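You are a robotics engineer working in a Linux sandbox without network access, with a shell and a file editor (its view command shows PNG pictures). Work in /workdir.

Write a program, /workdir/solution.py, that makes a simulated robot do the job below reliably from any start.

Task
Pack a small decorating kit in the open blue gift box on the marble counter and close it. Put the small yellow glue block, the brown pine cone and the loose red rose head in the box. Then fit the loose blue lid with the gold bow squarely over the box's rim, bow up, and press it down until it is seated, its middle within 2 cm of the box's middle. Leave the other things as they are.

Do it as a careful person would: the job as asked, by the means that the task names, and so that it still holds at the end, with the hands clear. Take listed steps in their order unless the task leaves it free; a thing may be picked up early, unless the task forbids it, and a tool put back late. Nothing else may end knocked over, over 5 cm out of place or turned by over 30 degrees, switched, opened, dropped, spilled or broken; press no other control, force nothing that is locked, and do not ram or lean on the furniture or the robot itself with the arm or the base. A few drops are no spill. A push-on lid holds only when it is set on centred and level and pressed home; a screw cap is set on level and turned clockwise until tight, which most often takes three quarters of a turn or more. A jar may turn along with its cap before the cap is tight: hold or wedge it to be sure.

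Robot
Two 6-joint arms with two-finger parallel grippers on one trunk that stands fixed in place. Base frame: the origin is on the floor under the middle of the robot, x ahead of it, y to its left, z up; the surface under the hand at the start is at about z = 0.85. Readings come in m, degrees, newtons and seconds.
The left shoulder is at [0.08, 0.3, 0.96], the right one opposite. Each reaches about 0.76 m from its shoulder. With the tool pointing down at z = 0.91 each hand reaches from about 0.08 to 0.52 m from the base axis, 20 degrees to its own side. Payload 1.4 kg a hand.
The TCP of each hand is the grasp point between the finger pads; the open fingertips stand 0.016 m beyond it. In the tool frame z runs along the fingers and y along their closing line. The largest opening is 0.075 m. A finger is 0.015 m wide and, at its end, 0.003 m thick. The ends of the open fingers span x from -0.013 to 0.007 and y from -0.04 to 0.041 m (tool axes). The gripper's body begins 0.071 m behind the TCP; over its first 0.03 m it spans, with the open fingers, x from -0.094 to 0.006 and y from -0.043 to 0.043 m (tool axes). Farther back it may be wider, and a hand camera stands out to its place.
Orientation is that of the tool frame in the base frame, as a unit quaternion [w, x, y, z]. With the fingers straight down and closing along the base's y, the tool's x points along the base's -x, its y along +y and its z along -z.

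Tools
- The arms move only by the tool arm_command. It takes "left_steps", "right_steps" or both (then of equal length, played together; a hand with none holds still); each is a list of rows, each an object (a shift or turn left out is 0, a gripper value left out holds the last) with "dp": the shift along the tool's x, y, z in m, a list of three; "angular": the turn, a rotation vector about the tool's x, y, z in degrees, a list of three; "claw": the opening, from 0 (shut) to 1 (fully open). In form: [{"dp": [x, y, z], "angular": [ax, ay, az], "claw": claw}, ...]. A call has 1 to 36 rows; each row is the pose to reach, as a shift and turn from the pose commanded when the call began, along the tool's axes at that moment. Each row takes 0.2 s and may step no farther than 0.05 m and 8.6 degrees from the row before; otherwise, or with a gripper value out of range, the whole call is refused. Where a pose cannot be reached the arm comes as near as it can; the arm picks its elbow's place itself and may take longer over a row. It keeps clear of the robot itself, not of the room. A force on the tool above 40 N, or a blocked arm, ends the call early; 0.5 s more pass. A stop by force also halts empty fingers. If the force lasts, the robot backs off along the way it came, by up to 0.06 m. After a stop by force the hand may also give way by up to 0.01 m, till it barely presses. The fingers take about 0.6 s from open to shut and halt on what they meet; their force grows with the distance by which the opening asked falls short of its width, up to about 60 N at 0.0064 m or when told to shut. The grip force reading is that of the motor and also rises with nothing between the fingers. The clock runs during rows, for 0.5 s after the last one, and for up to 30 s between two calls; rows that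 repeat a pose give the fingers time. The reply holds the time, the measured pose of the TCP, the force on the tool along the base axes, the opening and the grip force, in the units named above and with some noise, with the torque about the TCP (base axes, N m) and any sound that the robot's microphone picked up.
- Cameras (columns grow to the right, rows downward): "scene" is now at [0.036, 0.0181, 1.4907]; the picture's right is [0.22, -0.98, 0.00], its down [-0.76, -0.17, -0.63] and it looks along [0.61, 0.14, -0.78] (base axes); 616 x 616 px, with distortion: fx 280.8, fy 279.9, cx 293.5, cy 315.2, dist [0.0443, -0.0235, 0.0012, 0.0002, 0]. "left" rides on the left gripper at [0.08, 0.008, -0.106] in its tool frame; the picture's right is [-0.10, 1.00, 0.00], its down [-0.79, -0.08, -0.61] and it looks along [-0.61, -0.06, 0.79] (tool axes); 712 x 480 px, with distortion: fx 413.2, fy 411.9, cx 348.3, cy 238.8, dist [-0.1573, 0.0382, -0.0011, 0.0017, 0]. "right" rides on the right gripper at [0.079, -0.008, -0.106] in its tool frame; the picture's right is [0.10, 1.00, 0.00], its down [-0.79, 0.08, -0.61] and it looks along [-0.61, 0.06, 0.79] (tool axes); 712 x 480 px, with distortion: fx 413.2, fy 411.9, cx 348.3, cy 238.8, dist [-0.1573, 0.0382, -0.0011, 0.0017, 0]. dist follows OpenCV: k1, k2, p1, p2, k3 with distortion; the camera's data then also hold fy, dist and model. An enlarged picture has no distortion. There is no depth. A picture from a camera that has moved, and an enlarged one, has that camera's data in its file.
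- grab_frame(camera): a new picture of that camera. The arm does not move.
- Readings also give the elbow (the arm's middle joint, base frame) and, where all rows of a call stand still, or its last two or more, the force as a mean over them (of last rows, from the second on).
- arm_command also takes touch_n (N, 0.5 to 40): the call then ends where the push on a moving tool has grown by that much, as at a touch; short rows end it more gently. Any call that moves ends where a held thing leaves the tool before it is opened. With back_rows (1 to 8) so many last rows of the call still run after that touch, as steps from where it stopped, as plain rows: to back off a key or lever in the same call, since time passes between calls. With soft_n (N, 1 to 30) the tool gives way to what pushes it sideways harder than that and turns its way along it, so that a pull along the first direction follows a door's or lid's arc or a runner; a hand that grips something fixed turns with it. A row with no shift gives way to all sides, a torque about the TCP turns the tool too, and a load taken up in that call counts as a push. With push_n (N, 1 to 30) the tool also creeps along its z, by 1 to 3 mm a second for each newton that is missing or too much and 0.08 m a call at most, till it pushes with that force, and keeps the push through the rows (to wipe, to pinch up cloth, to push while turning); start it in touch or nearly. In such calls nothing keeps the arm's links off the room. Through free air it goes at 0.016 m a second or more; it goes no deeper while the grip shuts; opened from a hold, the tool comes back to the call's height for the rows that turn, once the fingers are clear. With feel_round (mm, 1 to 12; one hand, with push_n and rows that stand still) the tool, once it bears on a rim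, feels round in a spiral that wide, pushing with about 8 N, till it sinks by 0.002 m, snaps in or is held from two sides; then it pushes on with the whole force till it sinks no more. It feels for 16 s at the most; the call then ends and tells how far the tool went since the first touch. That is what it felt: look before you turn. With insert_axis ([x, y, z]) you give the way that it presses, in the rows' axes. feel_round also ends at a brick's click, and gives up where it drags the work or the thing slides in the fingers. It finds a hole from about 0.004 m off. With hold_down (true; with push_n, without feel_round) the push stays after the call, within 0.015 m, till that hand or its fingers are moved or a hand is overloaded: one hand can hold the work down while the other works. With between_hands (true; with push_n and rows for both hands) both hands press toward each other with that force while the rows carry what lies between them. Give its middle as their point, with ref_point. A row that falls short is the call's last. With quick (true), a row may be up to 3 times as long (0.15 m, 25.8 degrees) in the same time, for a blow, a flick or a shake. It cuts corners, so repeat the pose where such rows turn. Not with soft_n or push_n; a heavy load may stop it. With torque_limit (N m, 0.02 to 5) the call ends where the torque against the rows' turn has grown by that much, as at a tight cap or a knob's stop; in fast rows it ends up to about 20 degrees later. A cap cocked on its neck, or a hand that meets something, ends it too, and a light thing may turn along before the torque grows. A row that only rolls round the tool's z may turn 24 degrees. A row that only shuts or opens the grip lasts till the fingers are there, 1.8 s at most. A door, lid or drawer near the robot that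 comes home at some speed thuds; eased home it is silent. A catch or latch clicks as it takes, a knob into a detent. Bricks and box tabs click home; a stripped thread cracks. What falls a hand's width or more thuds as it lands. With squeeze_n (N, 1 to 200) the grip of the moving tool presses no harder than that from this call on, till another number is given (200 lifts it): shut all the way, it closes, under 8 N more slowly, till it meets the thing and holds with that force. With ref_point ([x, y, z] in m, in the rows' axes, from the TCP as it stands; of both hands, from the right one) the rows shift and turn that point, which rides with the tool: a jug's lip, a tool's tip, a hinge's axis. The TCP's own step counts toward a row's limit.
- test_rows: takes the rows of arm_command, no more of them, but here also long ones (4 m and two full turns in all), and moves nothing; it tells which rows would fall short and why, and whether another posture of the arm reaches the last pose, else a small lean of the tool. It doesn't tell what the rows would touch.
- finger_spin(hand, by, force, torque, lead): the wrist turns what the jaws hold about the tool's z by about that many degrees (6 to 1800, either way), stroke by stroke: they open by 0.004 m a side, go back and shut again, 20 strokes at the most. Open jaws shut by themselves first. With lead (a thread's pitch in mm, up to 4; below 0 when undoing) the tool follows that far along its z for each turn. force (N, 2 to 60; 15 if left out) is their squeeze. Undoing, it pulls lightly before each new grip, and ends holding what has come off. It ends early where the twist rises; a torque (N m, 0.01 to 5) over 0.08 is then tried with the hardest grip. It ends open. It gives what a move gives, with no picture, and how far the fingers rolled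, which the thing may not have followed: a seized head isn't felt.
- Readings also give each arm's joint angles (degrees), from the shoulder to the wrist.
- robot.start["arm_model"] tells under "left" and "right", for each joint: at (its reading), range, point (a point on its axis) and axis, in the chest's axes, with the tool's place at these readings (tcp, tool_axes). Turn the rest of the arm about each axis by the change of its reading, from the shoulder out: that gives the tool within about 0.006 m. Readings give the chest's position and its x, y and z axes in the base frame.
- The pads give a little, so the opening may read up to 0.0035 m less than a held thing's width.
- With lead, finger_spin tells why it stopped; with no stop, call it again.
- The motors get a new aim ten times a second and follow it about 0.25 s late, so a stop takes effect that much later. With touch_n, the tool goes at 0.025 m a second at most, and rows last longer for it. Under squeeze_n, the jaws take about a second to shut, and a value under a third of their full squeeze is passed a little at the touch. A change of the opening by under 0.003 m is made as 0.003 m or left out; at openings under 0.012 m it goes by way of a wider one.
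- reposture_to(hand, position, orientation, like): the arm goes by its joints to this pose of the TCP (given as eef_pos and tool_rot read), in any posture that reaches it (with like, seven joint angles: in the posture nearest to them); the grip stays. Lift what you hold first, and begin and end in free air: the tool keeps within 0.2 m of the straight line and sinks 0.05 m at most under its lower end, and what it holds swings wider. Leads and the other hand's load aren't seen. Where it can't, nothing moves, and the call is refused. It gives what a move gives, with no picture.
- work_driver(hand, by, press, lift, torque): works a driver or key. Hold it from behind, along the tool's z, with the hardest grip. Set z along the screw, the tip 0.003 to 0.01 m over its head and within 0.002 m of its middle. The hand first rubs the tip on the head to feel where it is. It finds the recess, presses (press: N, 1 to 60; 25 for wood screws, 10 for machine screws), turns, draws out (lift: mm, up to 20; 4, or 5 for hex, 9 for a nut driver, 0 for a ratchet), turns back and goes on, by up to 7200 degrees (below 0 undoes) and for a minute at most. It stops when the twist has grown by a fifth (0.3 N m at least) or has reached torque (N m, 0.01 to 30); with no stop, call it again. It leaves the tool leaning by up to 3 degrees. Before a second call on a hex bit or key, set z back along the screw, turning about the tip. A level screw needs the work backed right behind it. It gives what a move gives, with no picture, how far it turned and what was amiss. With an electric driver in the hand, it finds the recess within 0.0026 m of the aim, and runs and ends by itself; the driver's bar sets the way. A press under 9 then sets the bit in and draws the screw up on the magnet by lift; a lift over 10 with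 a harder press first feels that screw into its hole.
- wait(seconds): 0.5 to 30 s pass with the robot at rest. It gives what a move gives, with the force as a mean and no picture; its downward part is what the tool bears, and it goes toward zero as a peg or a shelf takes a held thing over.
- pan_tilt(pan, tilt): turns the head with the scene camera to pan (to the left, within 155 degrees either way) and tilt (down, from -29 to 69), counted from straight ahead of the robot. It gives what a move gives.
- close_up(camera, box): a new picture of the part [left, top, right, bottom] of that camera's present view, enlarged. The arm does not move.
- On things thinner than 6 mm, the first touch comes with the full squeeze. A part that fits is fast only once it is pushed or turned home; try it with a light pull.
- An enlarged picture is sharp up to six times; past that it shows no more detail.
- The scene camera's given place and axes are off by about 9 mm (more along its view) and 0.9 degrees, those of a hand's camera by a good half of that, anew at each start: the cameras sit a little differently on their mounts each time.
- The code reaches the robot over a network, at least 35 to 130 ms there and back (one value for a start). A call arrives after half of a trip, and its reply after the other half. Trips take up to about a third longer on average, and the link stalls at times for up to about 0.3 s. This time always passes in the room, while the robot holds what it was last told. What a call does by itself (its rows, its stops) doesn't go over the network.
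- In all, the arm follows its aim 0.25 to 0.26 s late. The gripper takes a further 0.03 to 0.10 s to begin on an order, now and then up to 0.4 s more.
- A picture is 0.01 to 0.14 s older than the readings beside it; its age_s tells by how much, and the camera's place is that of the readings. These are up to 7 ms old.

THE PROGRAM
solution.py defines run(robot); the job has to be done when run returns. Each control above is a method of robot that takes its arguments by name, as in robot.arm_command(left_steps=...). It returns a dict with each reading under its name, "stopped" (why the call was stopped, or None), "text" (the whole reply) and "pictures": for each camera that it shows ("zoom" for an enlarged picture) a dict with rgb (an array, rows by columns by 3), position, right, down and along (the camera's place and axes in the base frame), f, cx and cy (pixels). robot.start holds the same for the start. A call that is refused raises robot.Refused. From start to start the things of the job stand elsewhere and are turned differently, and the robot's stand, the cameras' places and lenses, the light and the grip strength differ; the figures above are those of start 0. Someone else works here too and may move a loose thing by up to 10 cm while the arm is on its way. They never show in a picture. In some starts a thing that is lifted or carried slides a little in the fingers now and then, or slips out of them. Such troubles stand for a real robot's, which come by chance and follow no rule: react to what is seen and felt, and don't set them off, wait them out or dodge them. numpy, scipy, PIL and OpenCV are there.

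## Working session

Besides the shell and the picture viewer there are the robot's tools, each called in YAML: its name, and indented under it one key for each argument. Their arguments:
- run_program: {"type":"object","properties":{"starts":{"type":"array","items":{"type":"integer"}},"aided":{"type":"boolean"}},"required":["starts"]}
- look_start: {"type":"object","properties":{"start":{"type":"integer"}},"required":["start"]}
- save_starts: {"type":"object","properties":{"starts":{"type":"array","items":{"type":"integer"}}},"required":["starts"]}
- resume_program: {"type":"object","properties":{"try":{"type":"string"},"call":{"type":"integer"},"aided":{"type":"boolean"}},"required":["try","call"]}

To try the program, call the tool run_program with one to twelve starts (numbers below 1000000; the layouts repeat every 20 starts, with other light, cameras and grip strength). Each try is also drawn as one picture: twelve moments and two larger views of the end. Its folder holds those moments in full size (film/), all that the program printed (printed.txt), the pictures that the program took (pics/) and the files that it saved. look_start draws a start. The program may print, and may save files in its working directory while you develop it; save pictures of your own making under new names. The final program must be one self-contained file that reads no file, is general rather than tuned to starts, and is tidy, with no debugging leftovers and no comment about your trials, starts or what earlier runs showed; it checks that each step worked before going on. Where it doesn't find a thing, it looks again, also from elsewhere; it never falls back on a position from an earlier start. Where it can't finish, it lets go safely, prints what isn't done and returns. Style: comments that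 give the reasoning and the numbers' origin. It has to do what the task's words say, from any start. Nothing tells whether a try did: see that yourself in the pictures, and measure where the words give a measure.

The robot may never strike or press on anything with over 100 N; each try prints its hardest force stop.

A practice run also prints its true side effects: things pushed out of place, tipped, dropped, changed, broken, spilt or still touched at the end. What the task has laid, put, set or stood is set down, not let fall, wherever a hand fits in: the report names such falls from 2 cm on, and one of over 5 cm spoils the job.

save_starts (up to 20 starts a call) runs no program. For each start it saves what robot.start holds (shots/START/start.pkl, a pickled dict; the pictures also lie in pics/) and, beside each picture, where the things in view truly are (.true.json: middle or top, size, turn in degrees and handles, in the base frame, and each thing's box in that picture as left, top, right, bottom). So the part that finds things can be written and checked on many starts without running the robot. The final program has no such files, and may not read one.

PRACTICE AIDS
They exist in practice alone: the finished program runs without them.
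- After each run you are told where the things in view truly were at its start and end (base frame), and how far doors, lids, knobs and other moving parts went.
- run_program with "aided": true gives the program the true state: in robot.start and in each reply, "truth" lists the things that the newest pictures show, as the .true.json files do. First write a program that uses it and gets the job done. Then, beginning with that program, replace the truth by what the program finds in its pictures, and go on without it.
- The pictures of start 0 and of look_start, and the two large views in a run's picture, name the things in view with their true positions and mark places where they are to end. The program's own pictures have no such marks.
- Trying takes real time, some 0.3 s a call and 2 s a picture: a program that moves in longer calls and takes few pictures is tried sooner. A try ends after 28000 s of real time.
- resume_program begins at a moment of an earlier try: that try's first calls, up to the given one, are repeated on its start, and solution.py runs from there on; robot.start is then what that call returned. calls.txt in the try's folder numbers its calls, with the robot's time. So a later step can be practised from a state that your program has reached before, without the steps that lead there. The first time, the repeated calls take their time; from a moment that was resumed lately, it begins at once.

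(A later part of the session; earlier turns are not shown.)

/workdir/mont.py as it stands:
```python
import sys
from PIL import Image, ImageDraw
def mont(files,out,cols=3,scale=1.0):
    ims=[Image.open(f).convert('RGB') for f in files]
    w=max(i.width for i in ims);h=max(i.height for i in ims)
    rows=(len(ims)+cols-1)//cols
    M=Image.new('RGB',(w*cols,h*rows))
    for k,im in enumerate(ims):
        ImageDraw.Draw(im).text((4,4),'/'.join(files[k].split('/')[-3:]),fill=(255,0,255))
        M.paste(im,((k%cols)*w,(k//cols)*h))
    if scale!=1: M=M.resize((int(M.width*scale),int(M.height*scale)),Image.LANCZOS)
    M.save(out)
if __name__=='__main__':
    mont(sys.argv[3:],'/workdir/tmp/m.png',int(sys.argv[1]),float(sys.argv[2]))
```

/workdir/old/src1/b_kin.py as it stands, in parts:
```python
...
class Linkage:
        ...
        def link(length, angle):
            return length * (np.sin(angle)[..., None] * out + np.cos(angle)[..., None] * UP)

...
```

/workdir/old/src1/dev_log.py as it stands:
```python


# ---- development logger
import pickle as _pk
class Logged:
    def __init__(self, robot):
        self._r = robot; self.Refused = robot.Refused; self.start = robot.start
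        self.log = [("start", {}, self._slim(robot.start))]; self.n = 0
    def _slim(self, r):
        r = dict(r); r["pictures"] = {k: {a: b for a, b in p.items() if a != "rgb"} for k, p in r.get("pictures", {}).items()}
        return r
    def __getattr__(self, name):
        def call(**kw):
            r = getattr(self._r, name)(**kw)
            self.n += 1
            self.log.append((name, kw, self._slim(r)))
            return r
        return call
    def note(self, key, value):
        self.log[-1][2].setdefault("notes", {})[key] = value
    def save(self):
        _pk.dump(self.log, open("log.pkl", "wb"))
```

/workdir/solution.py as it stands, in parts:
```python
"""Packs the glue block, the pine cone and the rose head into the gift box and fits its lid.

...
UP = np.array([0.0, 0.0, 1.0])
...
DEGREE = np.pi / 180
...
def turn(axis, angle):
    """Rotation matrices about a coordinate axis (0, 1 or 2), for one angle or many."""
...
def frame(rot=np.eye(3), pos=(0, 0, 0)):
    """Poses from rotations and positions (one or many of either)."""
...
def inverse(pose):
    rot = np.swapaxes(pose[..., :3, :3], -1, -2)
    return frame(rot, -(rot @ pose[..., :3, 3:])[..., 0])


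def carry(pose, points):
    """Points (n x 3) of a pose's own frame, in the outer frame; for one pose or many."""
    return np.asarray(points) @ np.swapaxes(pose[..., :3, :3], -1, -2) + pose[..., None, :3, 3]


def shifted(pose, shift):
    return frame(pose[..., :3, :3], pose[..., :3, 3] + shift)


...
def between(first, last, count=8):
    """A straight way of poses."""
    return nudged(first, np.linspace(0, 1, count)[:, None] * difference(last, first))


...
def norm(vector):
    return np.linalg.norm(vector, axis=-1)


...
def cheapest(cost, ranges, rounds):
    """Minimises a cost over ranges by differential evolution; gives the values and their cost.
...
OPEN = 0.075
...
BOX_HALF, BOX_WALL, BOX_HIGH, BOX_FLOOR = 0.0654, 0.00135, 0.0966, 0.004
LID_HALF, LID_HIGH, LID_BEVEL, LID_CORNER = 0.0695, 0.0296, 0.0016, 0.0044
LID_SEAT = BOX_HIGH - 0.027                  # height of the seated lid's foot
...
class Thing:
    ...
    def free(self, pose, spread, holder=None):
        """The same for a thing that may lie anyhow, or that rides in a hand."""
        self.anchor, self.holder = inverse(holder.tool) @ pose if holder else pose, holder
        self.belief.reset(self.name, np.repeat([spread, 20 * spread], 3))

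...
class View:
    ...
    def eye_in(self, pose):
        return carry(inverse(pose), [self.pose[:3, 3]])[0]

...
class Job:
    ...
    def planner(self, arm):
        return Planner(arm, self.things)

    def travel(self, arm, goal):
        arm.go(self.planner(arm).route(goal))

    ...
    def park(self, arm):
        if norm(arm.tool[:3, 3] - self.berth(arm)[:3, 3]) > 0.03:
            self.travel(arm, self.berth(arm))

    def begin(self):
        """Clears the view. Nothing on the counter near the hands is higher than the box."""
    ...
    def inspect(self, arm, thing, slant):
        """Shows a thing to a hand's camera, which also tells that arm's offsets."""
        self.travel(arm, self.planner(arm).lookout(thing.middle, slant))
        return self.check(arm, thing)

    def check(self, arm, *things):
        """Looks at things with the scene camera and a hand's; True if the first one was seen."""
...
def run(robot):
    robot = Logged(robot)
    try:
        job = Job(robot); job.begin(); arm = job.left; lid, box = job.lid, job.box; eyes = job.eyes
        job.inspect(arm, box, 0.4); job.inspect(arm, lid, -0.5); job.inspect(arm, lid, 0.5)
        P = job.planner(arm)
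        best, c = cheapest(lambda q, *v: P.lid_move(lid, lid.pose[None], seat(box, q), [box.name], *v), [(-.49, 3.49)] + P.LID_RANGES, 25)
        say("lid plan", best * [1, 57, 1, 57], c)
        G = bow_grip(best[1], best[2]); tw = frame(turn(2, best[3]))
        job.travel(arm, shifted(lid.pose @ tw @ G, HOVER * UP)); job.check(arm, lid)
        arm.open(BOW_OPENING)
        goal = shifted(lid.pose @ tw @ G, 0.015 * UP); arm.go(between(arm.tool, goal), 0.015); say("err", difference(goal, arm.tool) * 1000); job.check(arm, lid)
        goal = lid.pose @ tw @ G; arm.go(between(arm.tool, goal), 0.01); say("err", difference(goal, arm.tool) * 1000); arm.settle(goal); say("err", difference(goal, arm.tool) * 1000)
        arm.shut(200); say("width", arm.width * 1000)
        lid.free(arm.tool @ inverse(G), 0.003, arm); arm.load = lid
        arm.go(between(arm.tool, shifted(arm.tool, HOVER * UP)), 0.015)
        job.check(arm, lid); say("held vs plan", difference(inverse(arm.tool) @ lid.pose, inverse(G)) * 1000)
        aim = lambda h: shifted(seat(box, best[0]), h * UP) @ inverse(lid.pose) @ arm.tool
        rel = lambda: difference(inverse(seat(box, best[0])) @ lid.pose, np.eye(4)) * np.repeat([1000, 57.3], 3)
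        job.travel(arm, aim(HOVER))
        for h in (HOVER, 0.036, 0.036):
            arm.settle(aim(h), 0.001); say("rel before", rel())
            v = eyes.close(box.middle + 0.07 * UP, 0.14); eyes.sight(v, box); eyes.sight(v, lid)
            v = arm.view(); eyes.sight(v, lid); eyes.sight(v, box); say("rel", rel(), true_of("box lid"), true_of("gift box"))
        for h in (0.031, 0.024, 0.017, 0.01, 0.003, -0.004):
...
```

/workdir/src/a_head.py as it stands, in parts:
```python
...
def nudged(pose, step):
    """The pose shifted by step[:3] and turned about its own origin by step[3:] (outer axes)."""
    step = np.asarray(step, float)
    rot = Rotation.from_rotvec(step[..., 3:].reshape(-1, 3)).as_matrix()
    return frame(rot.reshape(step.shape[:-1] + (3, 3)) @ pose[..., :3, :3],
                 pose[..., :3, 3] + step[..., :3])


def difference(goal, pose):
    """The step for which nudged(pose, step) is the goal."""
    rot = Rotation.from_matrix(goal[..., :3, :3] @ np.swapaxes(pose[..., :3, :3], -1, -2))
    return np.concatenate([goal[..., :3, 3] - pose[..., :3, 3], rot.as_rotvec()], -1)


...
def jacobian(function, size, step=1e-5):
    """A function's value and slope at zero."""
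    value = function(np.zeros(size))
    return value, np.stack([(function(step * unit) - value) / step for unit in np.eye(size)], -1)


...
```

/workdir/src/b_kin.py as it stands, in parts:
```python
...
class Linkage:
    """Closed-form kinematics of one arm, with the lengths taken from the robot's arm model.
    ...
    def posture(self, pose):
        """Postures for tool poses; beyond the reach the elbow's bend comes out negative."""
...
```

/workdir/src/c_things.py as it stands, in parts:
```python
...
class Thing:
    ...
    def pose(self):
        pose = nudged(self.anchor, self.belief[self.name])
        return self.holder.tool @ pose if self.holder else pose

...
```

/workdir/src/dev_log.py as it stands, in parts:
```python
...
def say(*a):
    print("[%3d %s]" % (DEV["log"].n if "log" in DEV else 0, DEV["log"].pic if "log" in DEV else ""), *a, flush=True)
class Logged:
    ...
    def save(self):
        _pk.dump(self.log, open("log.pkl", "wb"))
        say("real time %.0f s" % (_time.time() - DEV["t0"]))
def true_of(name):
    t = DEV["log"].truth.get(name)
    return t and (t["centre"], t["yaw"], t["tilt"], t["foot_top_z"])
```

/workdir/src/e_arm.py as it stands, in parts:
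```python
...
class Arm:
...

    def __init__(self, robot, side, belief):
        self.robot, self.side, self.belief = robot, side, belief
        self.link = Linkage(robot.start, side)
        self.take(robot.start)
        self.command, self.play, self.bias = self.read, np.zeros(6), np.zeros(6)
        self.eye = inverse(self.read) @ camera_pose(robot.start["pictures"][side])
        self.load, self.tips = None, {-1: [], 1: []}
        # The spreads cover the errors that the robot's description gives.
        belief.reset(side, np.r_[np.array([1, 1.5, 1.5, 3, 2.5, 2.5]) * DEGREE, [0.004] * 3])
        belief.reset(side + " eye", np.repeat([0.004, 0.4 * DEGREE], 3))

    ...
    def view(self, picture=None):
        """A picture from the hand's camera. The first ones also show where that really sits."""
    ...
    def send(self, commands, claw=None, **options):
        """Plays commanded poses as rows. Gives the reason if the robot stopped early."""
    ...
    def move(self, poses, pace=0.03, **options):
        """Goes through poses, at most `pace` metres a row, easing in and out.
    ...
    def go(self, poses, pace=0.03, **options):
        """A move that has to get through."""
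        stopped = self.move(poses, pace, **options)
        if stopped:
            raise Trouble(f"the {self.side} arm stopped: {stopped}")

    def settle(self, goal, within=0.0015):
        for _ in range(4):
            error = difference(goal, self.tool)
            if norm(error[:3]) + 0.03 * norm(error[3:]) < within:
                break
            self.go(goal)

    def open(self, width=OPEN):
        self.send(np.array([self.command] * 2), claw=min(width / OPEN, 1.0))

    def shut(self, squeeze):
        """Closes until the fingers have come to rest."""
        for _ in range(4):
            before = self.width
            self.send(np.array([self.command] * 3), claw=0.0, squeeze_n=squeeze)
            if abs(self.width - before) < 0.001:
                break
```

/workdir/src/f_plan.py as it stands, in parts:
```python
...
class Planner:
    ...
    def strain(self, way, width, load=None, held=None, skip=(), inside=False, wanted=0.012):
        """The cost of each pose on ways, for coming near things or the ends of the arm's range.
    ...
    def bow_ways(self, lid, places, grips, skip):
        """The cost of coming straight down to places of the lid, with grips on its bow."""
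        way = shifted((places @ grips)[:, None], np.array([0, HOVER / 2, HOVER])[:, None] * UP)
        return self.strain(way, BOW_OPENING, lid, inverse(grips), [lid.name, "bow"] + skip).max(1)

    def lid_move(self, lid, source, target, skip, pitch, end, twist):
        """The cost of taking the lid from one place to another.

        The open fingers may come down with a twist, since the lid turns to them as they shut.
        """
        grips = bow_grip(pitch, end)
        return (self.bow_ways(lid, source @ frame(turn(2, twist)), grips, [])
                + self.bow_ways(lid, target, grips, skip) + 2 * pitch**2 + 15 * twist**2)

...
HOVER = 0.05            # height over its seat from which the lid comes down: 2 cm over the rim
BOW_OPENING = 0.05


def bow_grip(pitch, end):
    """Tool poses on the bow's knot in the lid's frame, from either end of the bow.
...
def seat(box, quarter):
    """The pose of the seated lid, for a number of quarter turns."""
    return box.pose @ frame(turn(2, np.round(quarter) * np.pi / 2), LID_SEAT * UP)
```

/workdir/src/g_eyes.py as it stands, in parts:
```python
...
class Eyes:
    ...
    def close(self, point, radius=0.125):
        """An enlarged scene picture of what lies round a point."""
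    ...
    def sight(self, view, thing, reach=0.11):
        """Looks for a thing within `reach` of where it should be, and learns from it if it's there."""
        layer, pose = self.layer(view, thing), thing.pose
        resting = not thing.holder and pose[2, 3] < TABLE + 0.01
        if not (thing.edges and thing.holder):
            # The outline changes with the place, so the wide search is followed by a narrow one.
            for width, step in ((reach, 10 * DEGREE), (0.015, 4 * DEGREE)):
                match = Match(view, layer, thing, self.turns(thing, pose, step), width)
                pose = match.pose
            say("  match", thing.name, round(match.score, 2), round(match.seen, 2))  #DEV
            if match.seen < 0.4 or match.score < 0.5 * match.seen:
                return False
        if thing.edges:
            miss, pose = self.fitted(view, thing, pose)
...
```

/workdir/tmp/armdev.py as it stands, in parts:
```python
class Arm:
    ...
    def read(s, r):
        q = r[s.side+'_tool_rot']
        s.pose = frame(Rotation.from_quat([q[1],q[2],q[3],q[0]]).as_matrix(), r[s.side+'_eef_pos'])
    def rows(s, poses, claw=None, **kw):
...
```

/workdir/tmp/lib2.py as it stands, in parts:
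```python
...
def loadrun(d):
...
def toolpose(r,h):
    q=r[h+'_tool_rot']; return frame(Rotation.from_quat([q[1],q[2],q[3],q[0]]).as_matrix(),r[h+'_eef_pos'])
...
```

View /workdir/runs/007_start1/film.png

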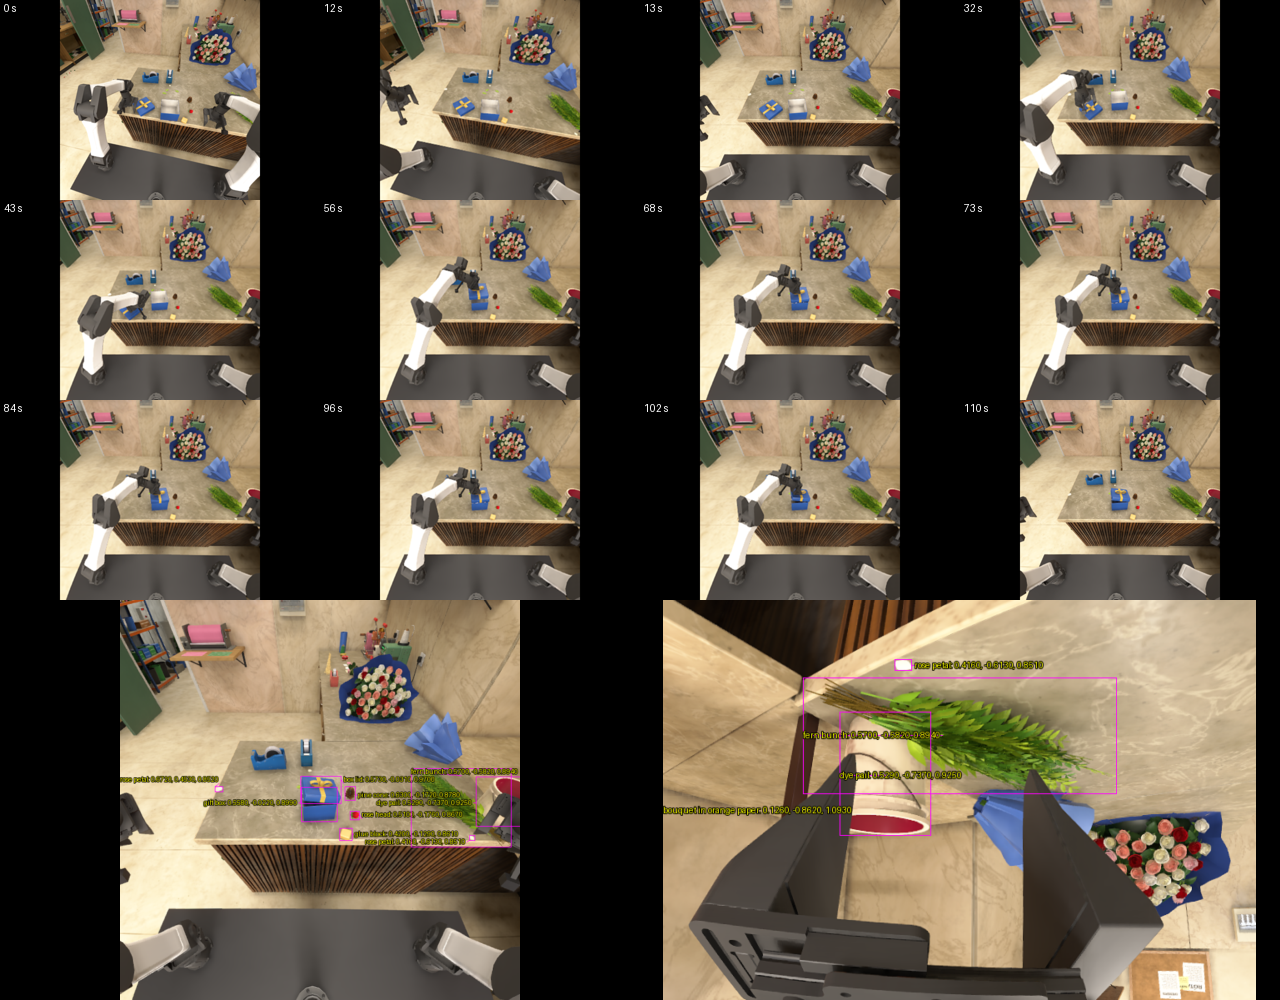

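```bash
cd /workdir && cat > tmp/t18.py <<'E'
exec(open('/workdir/tmp/lib2.py').read())
log,pics=loadrun('/workdir/runs/007_start1'); st=log[0][2]
L=Linkage(st,'left'); cmd=toolpose(st,'left'); rows=[]
for n,(name,kw,r) in enumerate(log):
    if name=='arm_command' and 'left_steps' in kw:
        row=kw['left_steps'][-1]; cmd=cmd@nudged(np.eye(4),np.r_[row['dp'],np.radians(row['angular'])])
        T=toolpose(r,'left'); q=L.posture(T); lag=L.posture(cmd)-q
        J=jacobian(lambda d:difference(L.pose(q+d),T),6)[1]
        w=np.r_[r.get('left_mean force',r['left_force']),r['left_ft_torque']]
        rows.append(np.r_[lag,-J.T@w])
        if n>54: print(n,np.degrees(lag),-J.T@w,w, np.degrees(q).round())
R=np.array(rows)
for j in range(6):
    k=np.polyfit(R[:,j],R[:,6+j],1); print(j,k,np.std(R[:,6+j]-np.polyval(k,R[:,j])))
print(log[76][2]['text'])
E
python tmp/t18.py; python mont.py 3 0.7 runs/007_start1/pics/{029_left,033_left,040_left,051_left,064_zoom,098_zoom}.png
```

```text
56 [ 0.23 -0.45  0.05  0.04 -0.1  -0.3 ] [-0.03  0.55  1.12  1.   -0.1   0.19] [ 3.9  -2.4   1.2  -0.02 -0.03 -0.01] [-24.  48.  33.  55. -43. -45.]
58 [ 0.08  0.09  0.55  0.4   0.37 -0.37] [-1.28  0.96  2.26  2.01 -0.54  0.36] [ 9.5  -3.4   2.5   0.04  0.09 -0.05] [-24.  48.  34.  54. -43. -44.]
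60 [-0.1   0.15  1.39  0.4   1.06 -0.74] [-0.51  1.55  2.1   1.39 -0.11  0.02] [ 6.3  -3.    3.7   0.05  0.32 -0.01] [-24.  47.  36.  53. -43. -44.]
62 [-0.19  2.16  1.45  1.27  2.06 -1.34] [-1.18  3.83  3.24  1.36  0.07 -0.09] [ 5.2  -0.8   8.    0.22  0.53 -0.09] [-24.  46.  39.  50. -44. -44.]
64 [-0.45  3.74  1.89  2.28  3.43 -2.12] [-0.62  5.29  3.05  0.41  0.73 -0.48] [-0.8   1.9  10.4   0.16  0.71 -0.08] [-24.  46.  40.  48. -44. -44.]
66 [-0.85  4.43  2.7   2.8   4.4  -2.66] [-1.86  6.55  4.35  1.1   0.45 -0.41] [ 2.4   2.3  13.    0.26  0.83 -0.08] [-23.  45.  41.  46. -45. -44.]
68 [-0.86  4.54  3.38  2.23  4.63 -2.6 ] [-2.24  7.89  5.42  1.56  0.38 -0.29] [ 3.52  2.37 15.45  0.42  0.81 -0.1 ] [-23.  45.  42.  46. -45. -44.]
70 [-0.99  4.91  3.22  2.89  5.36 -2.69] [-1.9   7.72  5.19  1.37  0.75 -0.45] [ 2.81  2.41 15.19  0.17  0.98 -0.24] [-23.  45.  43.  44. -46. -44.]
72 [-1.01  5.15  3.37  3.2   5.73 -3.02] [-2.1   8.14  5.47  1.47  0.85 -0.5 ] [ 2.94  2.78 15.91  0.06  1.04 -0.27] [-23.  45.  43.  43. -46. -44.]
74 [-1.    5.45  3.5   3.46  5.92 -3.38] [-2.1   8.4   5.55  1.43  0.8  -0.55] [ 2.39  2.91 16.35  0.14  1.04 -0.17] [-23.  45.  44.  42. -46. -43.]
76 [-1.04  5.75  3.75  3.38  6.21 -3.45] [-2.1   8.7   5.81  1.49  0.9  -0.57] [ 2.97  2.86 17.16  0.2   1.19 -0.33] [-23.  45.  45.  41. -47. -43.]
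78 [-0.89  4.58  1.15  6.32  5.82 -2.98] [ 0.2   3.67  0.94 -0.76  1.47 -0.94] [-7.11  4.16  6.48 -0.68  0.66  0.01] [-23.  45.  43.  43. -46. -44.]
79 [-0.3   4.07  2.18  6.4   4.64 -1.72] [ 0.29  4.44  1.89 -0.1   1.01 -0.5 ] [-5.35  2.77  7.65 -0.2   0.33  0.07] [-24.  46.  42.  43. -45. -45.]
80 [-0.24  0.6  -0.23  0.43  0.69 -0.3 ] [-0.62  0.26 -0.2  -0.41  0.05 -0.11] [-1.6   2.3   0.3  -0.08  0.06 -0.02] [-25.  51.  26.  59. -43. -47.]
81 [ 0.43 -0.49  0.68 -0.6   0.27  0.07] [ 0.39  0.38  1.09  0.68  0.23 -0.01] [ 2.4   0.2   2.3  -0.02  0.01 -0.04] [ 34. -18.  92.  71.   0.  -6.]
0 [92.19 -0.1 ] 0.6597770107019898
1 [75.96  0.22] 1.1588670742043894
2 [89.72 -0.24] 1.080997232579271
3 [7.56 0.14] 1.098509358281839
4 [ 8.91 -0.03] 0.277312235000889
5 [11.22  0.03] 0.1827111565866952
t: 97.3
left_eef_pos: [0.5701, -0.0278, 0.9901]
left_tool_rot: [0.444, 0.596, 0.605, -0.286]
left_force: [1.1, 2.3, 16.5]
left_mean force: [2.97, 2.86, 17.16]
left_ft_torque: [0.2, 1.19, -0.33]
left_width: 0.0167
left_gripper_force: 59.8
left_joint angles: [23.2, 44.6, 0.0, 58.8, 26.6, 43.4, -43.2]
left_elbow: [0.2491, 0.219, 1.148]
right_eef_pos: [0.2896, -0.4605, 1.0582]
right_tool_rot: [0.284, 0.283, 0.912, -0.086]
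right_force: [0.7, -0.7, 1.0]
right_mean force: [0.78, 0.12, 0.25]
right_ft_torque: [-0.02, 0.01, -0.07]
right_width: 0.0751
right_gripper_force: 0.0
right_joint angles: [-35.3, -18.2, 0.0, 105.8, 57.8, 89.3, -0.6]
right_elbow: [0.0089, -0.264, 1.2109]
left joints allow a turn about the tool's z of: [70.0, -170.0]
chest position: [-0.0005, 0.0001, 0.9599]
chest axes: [[1.0, 0.0, 0.0003], [0.0, 1.0, -0.0001], [-0.0003, 0.0001, 1.0]]
head pan, tilt: [0.0, 50.0]
```

View /workdir/tmp/m.png

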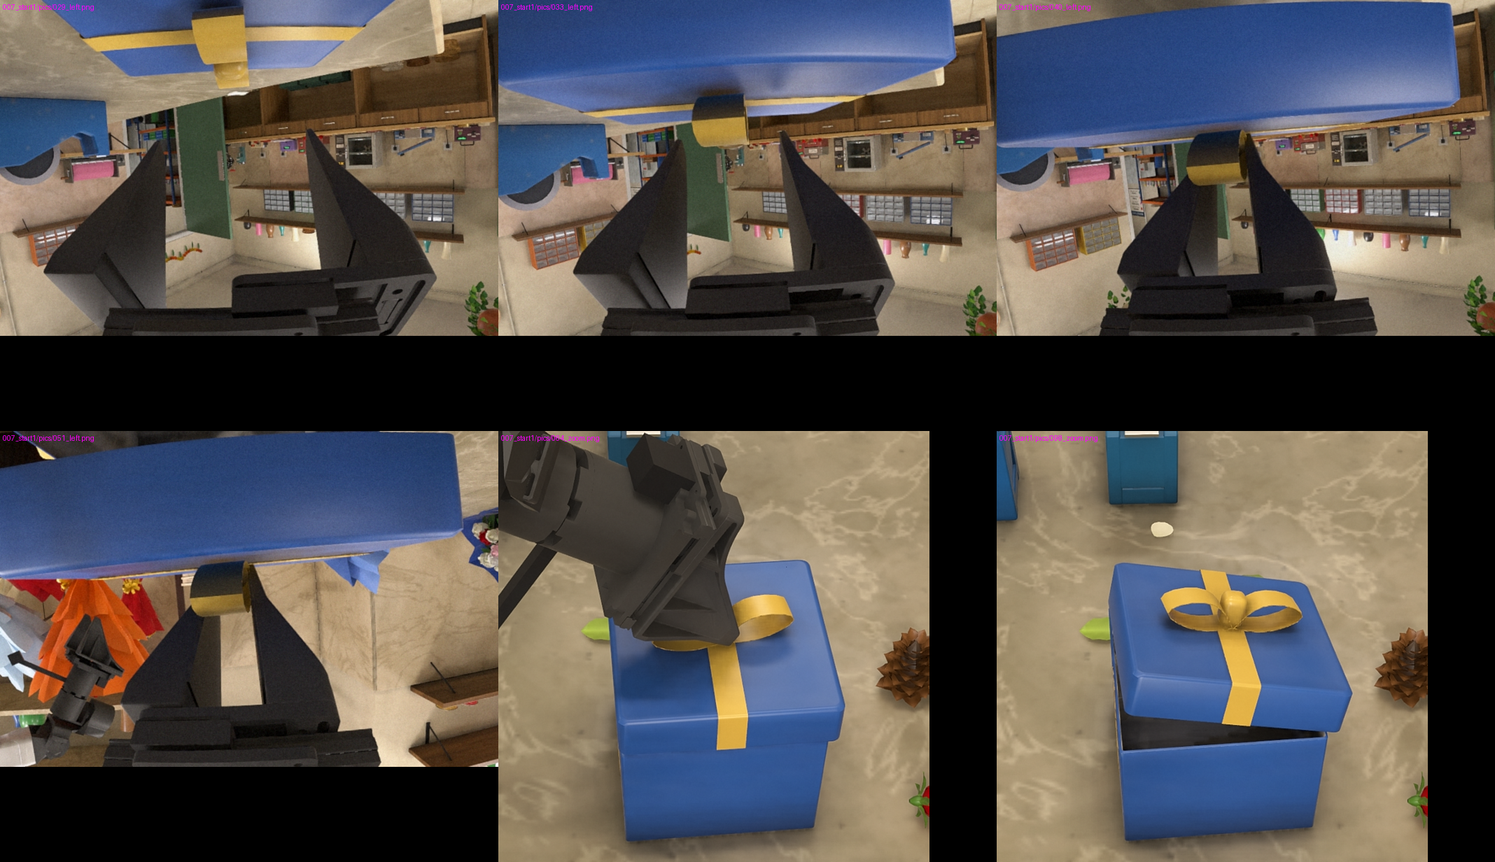

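```bash
cd /workdir
python - <<'E'
p='/workdir/src/e_arm.py'; s=open(p).read()
s=s.replace('''    def __init__(self, robot, side, belief):''','''    # The joints' stiffness in N m a radian, from their lag under a known load.
    STIFFNESS = np.array([80, 80, 80, 10, 10, 10])

    def __init__(self, robot, side, belief):''')
s=s.replace('''    def open(self, width=OPEN):''','''    def press(self, pose, force):
        """Pushes straight down at a pose; a force of 0 ends the push.

        The wrist is eight times softer than the arm, so a command that merely lay deeper would
        push aslant. Each joint is instead commanded ahead by its own share of the load.
        """
        posture = self.posture(pose)
        height = jacobian(lambda step: self.pose(posture + step)[2, 3], 6)[1]
        goal = posture + self.bias - force * height / self.STIFFNESS - np.sign(force * height) * self.PLAY
        now = self.link.posture(self.command)
        count = int(abs(goal - now).max() / (2 * DEGREE)) + 2
        postures = np.linspace(now, goal, count + 1)[np.r_[1:count + 1, count, count]]
        self.play = -np.sign(force * height) * self.PLAY
        return self.send(self.link.pose(postures))

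    def open(self, width=OPEN):''')
open(p,'w').write(s)
p='/workdir/src/g_eyes.py'; s=open(p).read()
s=s.replace('''        if not (thing.edges and thing.holder):
''','''        if thing.edges and view.eye_in(pose)[2] < thing.high + 0.03:
            return False                 # seen edge-on, its outline says too little
        if not (thing.edges and thing.holder):
''')
open(p,'w').write(s)
p='/workdir/src/f_plan.py'; s=open(p).read()
s=s.replace('''        return (self.bow_ways(lid, source @ frame(turn(2, twist)), grips, [])
''','''        source = source @ frame(turn(2, twist))
        return (self.bow_ways(lid, source, grips, [])
                + self.strain((source @ grips @ STAND_OFF)[:, None], OPEN)[:, 0]
''')
s=s.replace("BOW_OPENING = 0.05\n","BOW_OPENING = 0.05\nSTAND_OFF = frame(pos=(0, 0, -0.06))    # from here the hand's camera sees the whole lid\n")
s+='''

def hook(seated, toward):
    """The lid's way onto the box, from above its seat, with the corner nearest to a point first.

    Coming straight down would need the lid within 1.5 mm. So it comes tilted by 9 degrees and
    6 mm wide, till that corner hangs 8 mm under the rim while the next ones are 7 mm over it.
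    It then moves in until the skirt has pushed the light box 4 mm along, which squares the two,
    and keeps it pushed while it is levelled. This forgives 6 mm of error every way.
    """
    out = np.r_[np.sign(carry(inverse(seated), [toward])[0, :2]), 0]
    corner, rim = LID_HALF * out, BOX_HIGH - LID_SEAT
    # Tilt in degrees, the corner's offset outward, and its height over the rim.
    stages = [(9, 0.006, 0.012), (9, 0.006, -0.008), (9, -0.0056, -0.008), (5, -0.0066, -0.013),
              (1, -0.0076, -0.017), (0, -0.007, -0.022), (0, -0.007, -rim)]
    steps = [np.r_[offset * out + (rim + height) * UP, tilt * DEGREE * np.cross(UP, out) / norm(out)]
             for tilt, offset, height in stages]
    return seated @ nudged(frame(pos=corner), steps) @ frame(pos=-corner)
'''
open(p,'w').write(s)
E
cat > tmp/exp3.py <<'E'

def run(robot):
    robot = Logged(robot)
    try:
        job = Job(robot); job.begin(); arm = job.left; lid, box = job.lid, job.box; eyes = job.eyes
        job.inspect(arm, box, 0.4); job.inspect(arm, lid, -0.5)
        P = job.planner(arm)
        best, c = cheapest(lambda q, *v: P.lid_move(lid, lid.pose[None], seat(box, q), [box.name], *v), [(-.49, 3.49)] + P.LID_RANGES, 25)
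        say("lid plan", best * [1, 57, 1, 57], c)
        G = bow_grip(best[1], best[2]); tw = frame(turn(2, best[3]))
        job.travel(arm, lid.pose @ tw @ G @ STAND_OFF); job.check(arm, lid)
        arm.open(BOW_OPENING)
        goal = lid.pose @ tw @ G; arm.go(between(arm.tool, goal), 0.012); say("err", difference(goal, arm.tool) * 1000); arm.settle(goal); say("err", difference(goal, arm.tool) * 1000)
        arm.shut(200); say("width", arm.width * 1000)
        lid.free(arm.tool @ inverse(G), 0.003, arm); arm.load = lid
        arm.go(between(arm.tool, shifted(arm.tool, HOVER * UP)), 0.015)
        eyes.sight(arm.view(), lid); say("held vs plan", difference(inverse(arm.tool) @ lid.pose, inverse(G)) * 1000)
        aim = lambda p: p @ inverse(lid.pose) @ arm.tool
        rel = lambda: difference(lid.pose, seat(box, best[0])) * np.repeat([1000, 57.3], 3)
        def tr():
            a, b = true_of("box lid"), true_of("gift box"); return "TRUE", (np.array(a[0]) - b[0]) * 1000 - [0, 0, 47.3], (a[1] - b[1] + 45) % 90 - 45, a[2], "box", b
        job.travel(arm, aim(shifted(seat(box, best[0]), HOVER * UP)))
        for k in range(2):
            v = eyes.close(box.middle + 0.07 * UP, 0.14); eyes.sight(v, box); eyes.sight(v, lid); say("rel", rel(), *tr())
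            if k == 0: arm.go(between(arm.tool, aim(hook(seat(box, best[0]), arm.link.base)[0])), 0.015)
        say("held vs plan", difference(inverse(arm.tool) @ lid.pose, inverse(G)) * 1000)
        way = aim(hook(seat(box, best[0]), arm.link.base)); arm.settle(way[0])
        for p in way[1:]:
            st = arm.move(p, 0.004); v = eyes.close(box.middle + 0.07 * UP, 0.14)
            say("err", difference(p, arm.tool) * 1000, "rel", rel(), arm.reply["left_mean force"], *tr())
        for f in (4, 8, 12, 16, 20, 25, 30):
            st = arm.press(way[-1], f); v = eyes.close(box.middle + 0.07 * UP, 0.14)
            say("press", f, st, "err", difference(way[-1], arm.tool) * 1000, arm.reply["left_mean force"], *tr())
            if st: break
        arm.press(arm.tool, 0); arm.open(BOW_OPENING); lid.free(lid.pose, 0.005); arm.load = None
        arm.go(between(arm.tool, shifted(arm.tool, HOVER * UP)), 0.015); job.park(arm)
        v = eyes.close(box.middle + 0.07 * UP, 0.14); eyes.sight(v, box, 0.02); eyes.sight(v, lid, 0.02); say("rel", rel(), *tr())
    finally:
        robot.save()
E
cat src/[a-z]_*.py src/dev_log.py tmp/exp3.py > solution.py
```

```text
(no output)
```

run_program:
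  starts: [1,4]
  aided: true

```text
start 1: the program crashed; ended at 65 s after 40 calls; force stops 0; side effects: gift box lid is still touched; picture: runs/008_start1/film.png
truly, at the start (base frame, m): glue block middle [0.42, -0.129, 0.861], turned -20.0 degrees; gift box middle [0.467, -0.007, 0.898], turned -175.0 degrees; pine cone middle [0.63, -0.172, 0.878], turned -174.0 degrees; rose head middle [0.51, -0.176, 0.867], turned -89.0 degrees; box lid middle [0.491, 0.21, 0.876], turned 47.0 degrees; fern bunch middle [0.57, -0.582, 0.894], turned -90.0 degrees; fallen leaf middle [0.689, 0.057, 0.852], turned -90.0 degrees; fallen leaf middle [0.741, -0.059, 0.852], turned 60.0 degrees; fallen leaf middle [0.74, 0.035, 0.852], turned -40.0 degrees
truly, at the end (base frame, m): glue block middle [0.42, -0.129, 0.861], turned -20.0 degrees; gift box middle [0.467, -0.007, 0.898], turned -175.0 degrees; pine cone middle [0.63, -0.172, 0.878], turned -174.0 degrees; rose head middle [0.51, -0.176, 0.867], turned -89.0 degrees; box lid middle [0.458, 0.003, 0.981], turned -85.0 degrees; rose petal middle [0.416, -0.613, 0.851], turned 110.0 degrees; fallen leaf middle [0.741, -0.059, 0.852], turned 60.0 degrees; fern bunch middle [0.57, -0.582, 0.894], turned -90.0 degrees; rose petal middle [0.813, 0.016, 0.851], turned -30.0 degrees; dye pail middle [0.529, -0.737, 0.925], turned -90.0 degrees; bouquet in orange paper middle [0.126, -0.862, 1.093], turned -90.0 degrees
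truly, parts that move: blue tape dispenser roll turns from 0 (shut) to 360 (open) degrees: -0 at the start, -0 to -0 on the way, -0 at the end
0.   0.1 -0.1  0.2]
[ 19 sz]   match lid 0.79 0.91
[ 19 sz]   fit lid 0.94 130
[ 19 sz]   saw lid [490.5 205.  850. ] -43.7 moved [-0.1 -0.1  0. ] miss [ 0.8  0.2  0.1  0.6 -0.1  0. ]
[ 19 sz]   match lid 0.73 0.97
[ 19 sz]   fit lid 0.92 132
[ 19 sz]   saw lid [488.3 204.  850. ] -43.6 moved [-2.2 -1.   0. ] miss [ 0.1 -0.   0.  -0.5  0.2 -0.2]
[ 19 sz] lid plan [ 2.2 33.6  1.5  0. ] 1.6943941186242155
[ 22 sz]   match lid 0.39 0.54
[ 22 sz]   fit lid 1.0 48
[ 22 sz]   saw lid [487.5 204.  850. ] -43.5 moved [-0.1 -0.   0. ] miss [ 0.  -0.3  0.1 -0.1  0.2 -0.1]
[ 22 sz]   match lid 0.61 0.73
[ 22 sz]   fit lid 0.79 89
[ 22 sz]   saw lid [487.5 203.6 850. ] -43.5 moved [ 0.  -0.4  0. ] miss [ 0.1  0.1 -0.1 -0.3 -0.3 -0.1]
[ 24 sz] err [ 0.7 -0.2 -2.5 -3.8  5.   3.1]
[ 28 sz] err [-0.2  0.4 -0.2  1.8  1.4 -2.6]
[ 30 sz] width 16.7
[ 32 l]   fit lid 0.78 82
[ 32 l]   saw lid [483.2 205.2 897.1] -41.6 moved [-0.5  0.3  0.3] miss [ 0. -0. -0. -0. -0. -0.]
[ 32 l] held vs plan [ -0.1   0.6  -0.3 -20.7  -1.1 -25. ]
[ 35 sz]   match gift box 0.83 1.0
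[ 35 sz]   fit gift box 0.85 73
[ 35 sz]   saw gift box [463.  -13.6 850. ] 4.9 moved [ 0.2 -0.3  0. ] miss [-0.6  0.5  1.5 -0.  -0.8 -0.2]
[ 35 sz]   fit lid 0.89 98
[ 35 sz]   saw lid [463.6 -10.5 970.8] -174.6 moved [-2.   1.7 -0.6] miss [ 0.4 -0.1 -0.2 -0.6 -0.2  0.1]
[ 35 sz] rel [ 1.   3.1 51.2  0.8 -0.2  0.5] TRUE [ 3.   3.  49.7] 1.0 1 box ([0.467, -0.007, 0.898], -175.0, 0, [0.85, 0.947])
[ 37 sz]   match gift box 0.7 0.91
[ 37 sz]   fit gift box 0.91 50
[ 37 sz]   saw gift box [462.4 -13.7 850. ] 4.9 moved [-0.2 -0.2  0. ] miss [-1.3  0.9 -0.1  0.6  1.6  0.1]
[ 37 sz]   fit lid 0.65 66
[ 37 sz]   saw lid [452.6  -9.4 969.7] -175.8 moved [-1.6 -1.9 -0.4] miss [ 0.3  0.  -0.4 -0.6 -1.   0.6]
[ 37 sz] rel [-10.1   4.3  50.1  -5.2  -6.3  -0.9] TRUE [-12.    6.   47.7] -1.0 8 box ([0.467, -0.007, 0.898], -175.0, 0, [0.85, 0.947])
[ 37 sz] held vs plan [ -0.1   0.5  -0.3 -17.5   4.3 -24.1]
[ 40 sz] real time 120 s
Traceback (most recent call last):
  File "solution.py", line 1319, in run
    say("err", difference(p, arm.tool) * 1000, "rel", rel(), arm.reply["left_mean force"], *tr())
                                                             ~~~~~~~~~^^^^^^^^^^^^^^^^^^^
KeyError: 'left_mean force'

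start 4: the program crashed; ended at 61 s after 39 calls; force stops 0; side effects: gift box lid is still touched; picture: runs/008_start4/film.png
truly, at the start (base frame, m): glue block middle [0.418, -0.082, 0.861], turned -52.0 degrees; gift box middle [0.482, 0.073, 0.898], turned 36.0 degrees; pine cone middle [0.539, -0.125, 0.878], turned 107.0 degrees; rose head middle [0.607, -0.204, 0.867], turned 18.0 degrees; box lid middle [0.48, 0.363, 0.876], turned -116.0 degrees; fern bunch middle [0.57, -0.532, 0.894], turned -90.0 degrees; dye pail middle [0.529, -0.687, 0.925], turned -90.0 degrees; rose petal middle [0.672, 0.503, 0.852], turned -100.0 degrees; fallen leaf middle [0.689, 0.107, 0.852], turned -90.0 degrees
truly, at the end (base frame, m): glue block middle [0.418, -0.082, 0.861], turned -52.0 degrees; gift box middle [0.482, 0.073, 0.898], turned 36.0 degrees; pine cone middle [0.539, -0.125, 0.878], turned 107.0 degrees; rose head middle [0.607, -0.204, 0.867], turned 18.0 degrees; box lid middle [0.47, 0.074, 0.979], turned 125.0 degrees; rose petal middle [0.416, -0.563, 0.851], turned 110.0 degrees; fallen leaf middle [0.741, -0.009, 0.852], turned 60.0 degrees; fern bunch middle [0.57, -0.532, 0.894], turned -90.0 degrees; dye pail middle [0.529, -0.687, 0.925], turned -90.0 degrees; rose petal middle [0.813, 0.066, 0.851], turned -30.0 degrees; bouquet in orange paper middle [0.126, -0.812, 1.093], turned -90.0 degrees
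truly, parts that move: blue tape dispenser roll turns from 0 (shut) to 360 (open) degrees: -0 at the start, -0 to -0 on the way, -0 at the end
  0.1  0.5 -0. ]
[ 19 sz]   match lid 0.76 0.95
[ 19 sz]   fit lid 0.94 134
[ 19 sz]   saw lid [483.6 363.2 850. ] -26.6 moved [-0.2 -0.3  0. ] miss [ 0.7  0.1  0.   0.2  0.1 -0. ]
[ 19 sz]   match lid 0.77 0.97
[ 19 sz]   fit lid 0.95 134
[ 19 sz]   saw lid [478.8 363.6 850. ] -26.4 moved [-4.8  0.4  0. ] miss [ 0.2 -0.1 -0.1 -0.6  0.  -0. ]
[ 19 sz] lid plan [ 2.1 21.1  1.5 -0. ] 1.2736533615688708
[ 22 sz]   match lid 0.67 0.95
[ 22 sz]   fit lid 0.95 124
[ 22 sz]   saw lid [477.2 365.1 850. ] -26.3 moved [-0.1 -0.2  0. ] miss [ 0.6  0.1  0.   0.1  0.1 -0.1]
[ 22 sz]   match lid 0.58 0.69
[ 22 sz]   fit lid 0.85 87
[ 22 sz]   saw lid [477.7 364.8 850. ] -26.4 moved [ 0.6 -0.2  0. ] miss [-0.   0.1 -0.  -0.5 -0.3  0. ]
[ 24 sz] err [ 4.3 -0.1  1.5 -2.9 -5.9 -0.1]
[ 28 sz] err [-1.2  0.  -0.5 -1.5  2.5 -0.1]
[ 30 sz] width 15.9
[ 32 l]   fit lid 0.85 81
[ 32 l]   saw lid [479.3 367.  897.3] -21.1 moved [0.7 2.3 0.9] miss [-0.  -0.1 -0.  -0.  -0.  -0.1]
[ 32 l] held vs plan [ -2.5  -0.1  -0.1 -33.   -3.3 -83.8]
[ 34 sz]   match gift box 0.66 0.97
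[ 34 sz]   fit gift box 0.92 117
[ 34 sz]   saw gift box [480.1  74.5 850. ] 36.0 moved [ 0.1 -0.3  0. ] miss [-1.1  0.1  1.2  0.6 -0.5  0.1]
[ 34 sz]   fit lid 0.94 94
[ 34 sz]   saw lid [482.3  76.7 973.7] -143.4 moved [-0.6  3.1 -1.5] miss [ 0.1 -0.2 -0.2 -0.6  0.   0. ]
[ 34 sz] rel [ 2.6  2.1 54.1  0.2 -0.9  0.6] TRUE [ 3.   2.  53.7] 1.0 1 box ([0.482, 0.073, 0.898], 36.0, 0, [0.85, 0.947])
[ 36 sz]   match gift box 0.52 0.67
[ 36 sz]   fit gift box 0.89 51
[ 36 sz]   saw gift box [479.8  74.4 850. ] 36.0 moved [ 0.  -0.2  0. ] miss [-1.2 -0.2  0.8  0.1  0.3  0. ]
[ 36 sz]   fit lid 0.55 51
[ 36 sz]   saw lid [465.7  78.2 967.5] -143.6 moved [-0.7 -0.2 -0.3] miss [ 0.4 -0.1 -0.3 -0.8 -0.1 -0.1]
[ 36 sz] rel [-14.2   3.8  47.9  -0.8  -7.3   0.1] TRUE [-16.    4.   46.7] 0.0 7 box ([0.482, 0.073, 0.898], 36.0, 0, [0.85, 0.947])
[ 36 sz] held vs plan [ -2.3  -0.1  -0.2 -34.4   1.  -83.2]
[ 39 sz] real time 115 s
Traceback (most recent call last):
  File "solution.py", line 1319, in run
    say("err", difference(p, arm.tool) * 1000, "rel", rel(), arm.reply["left_mean force"], *tr())
                                                             ~~~~~~~~~^^^^^^^^^^^^^^^^^^^
KeyError: 'left_mean force'
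```

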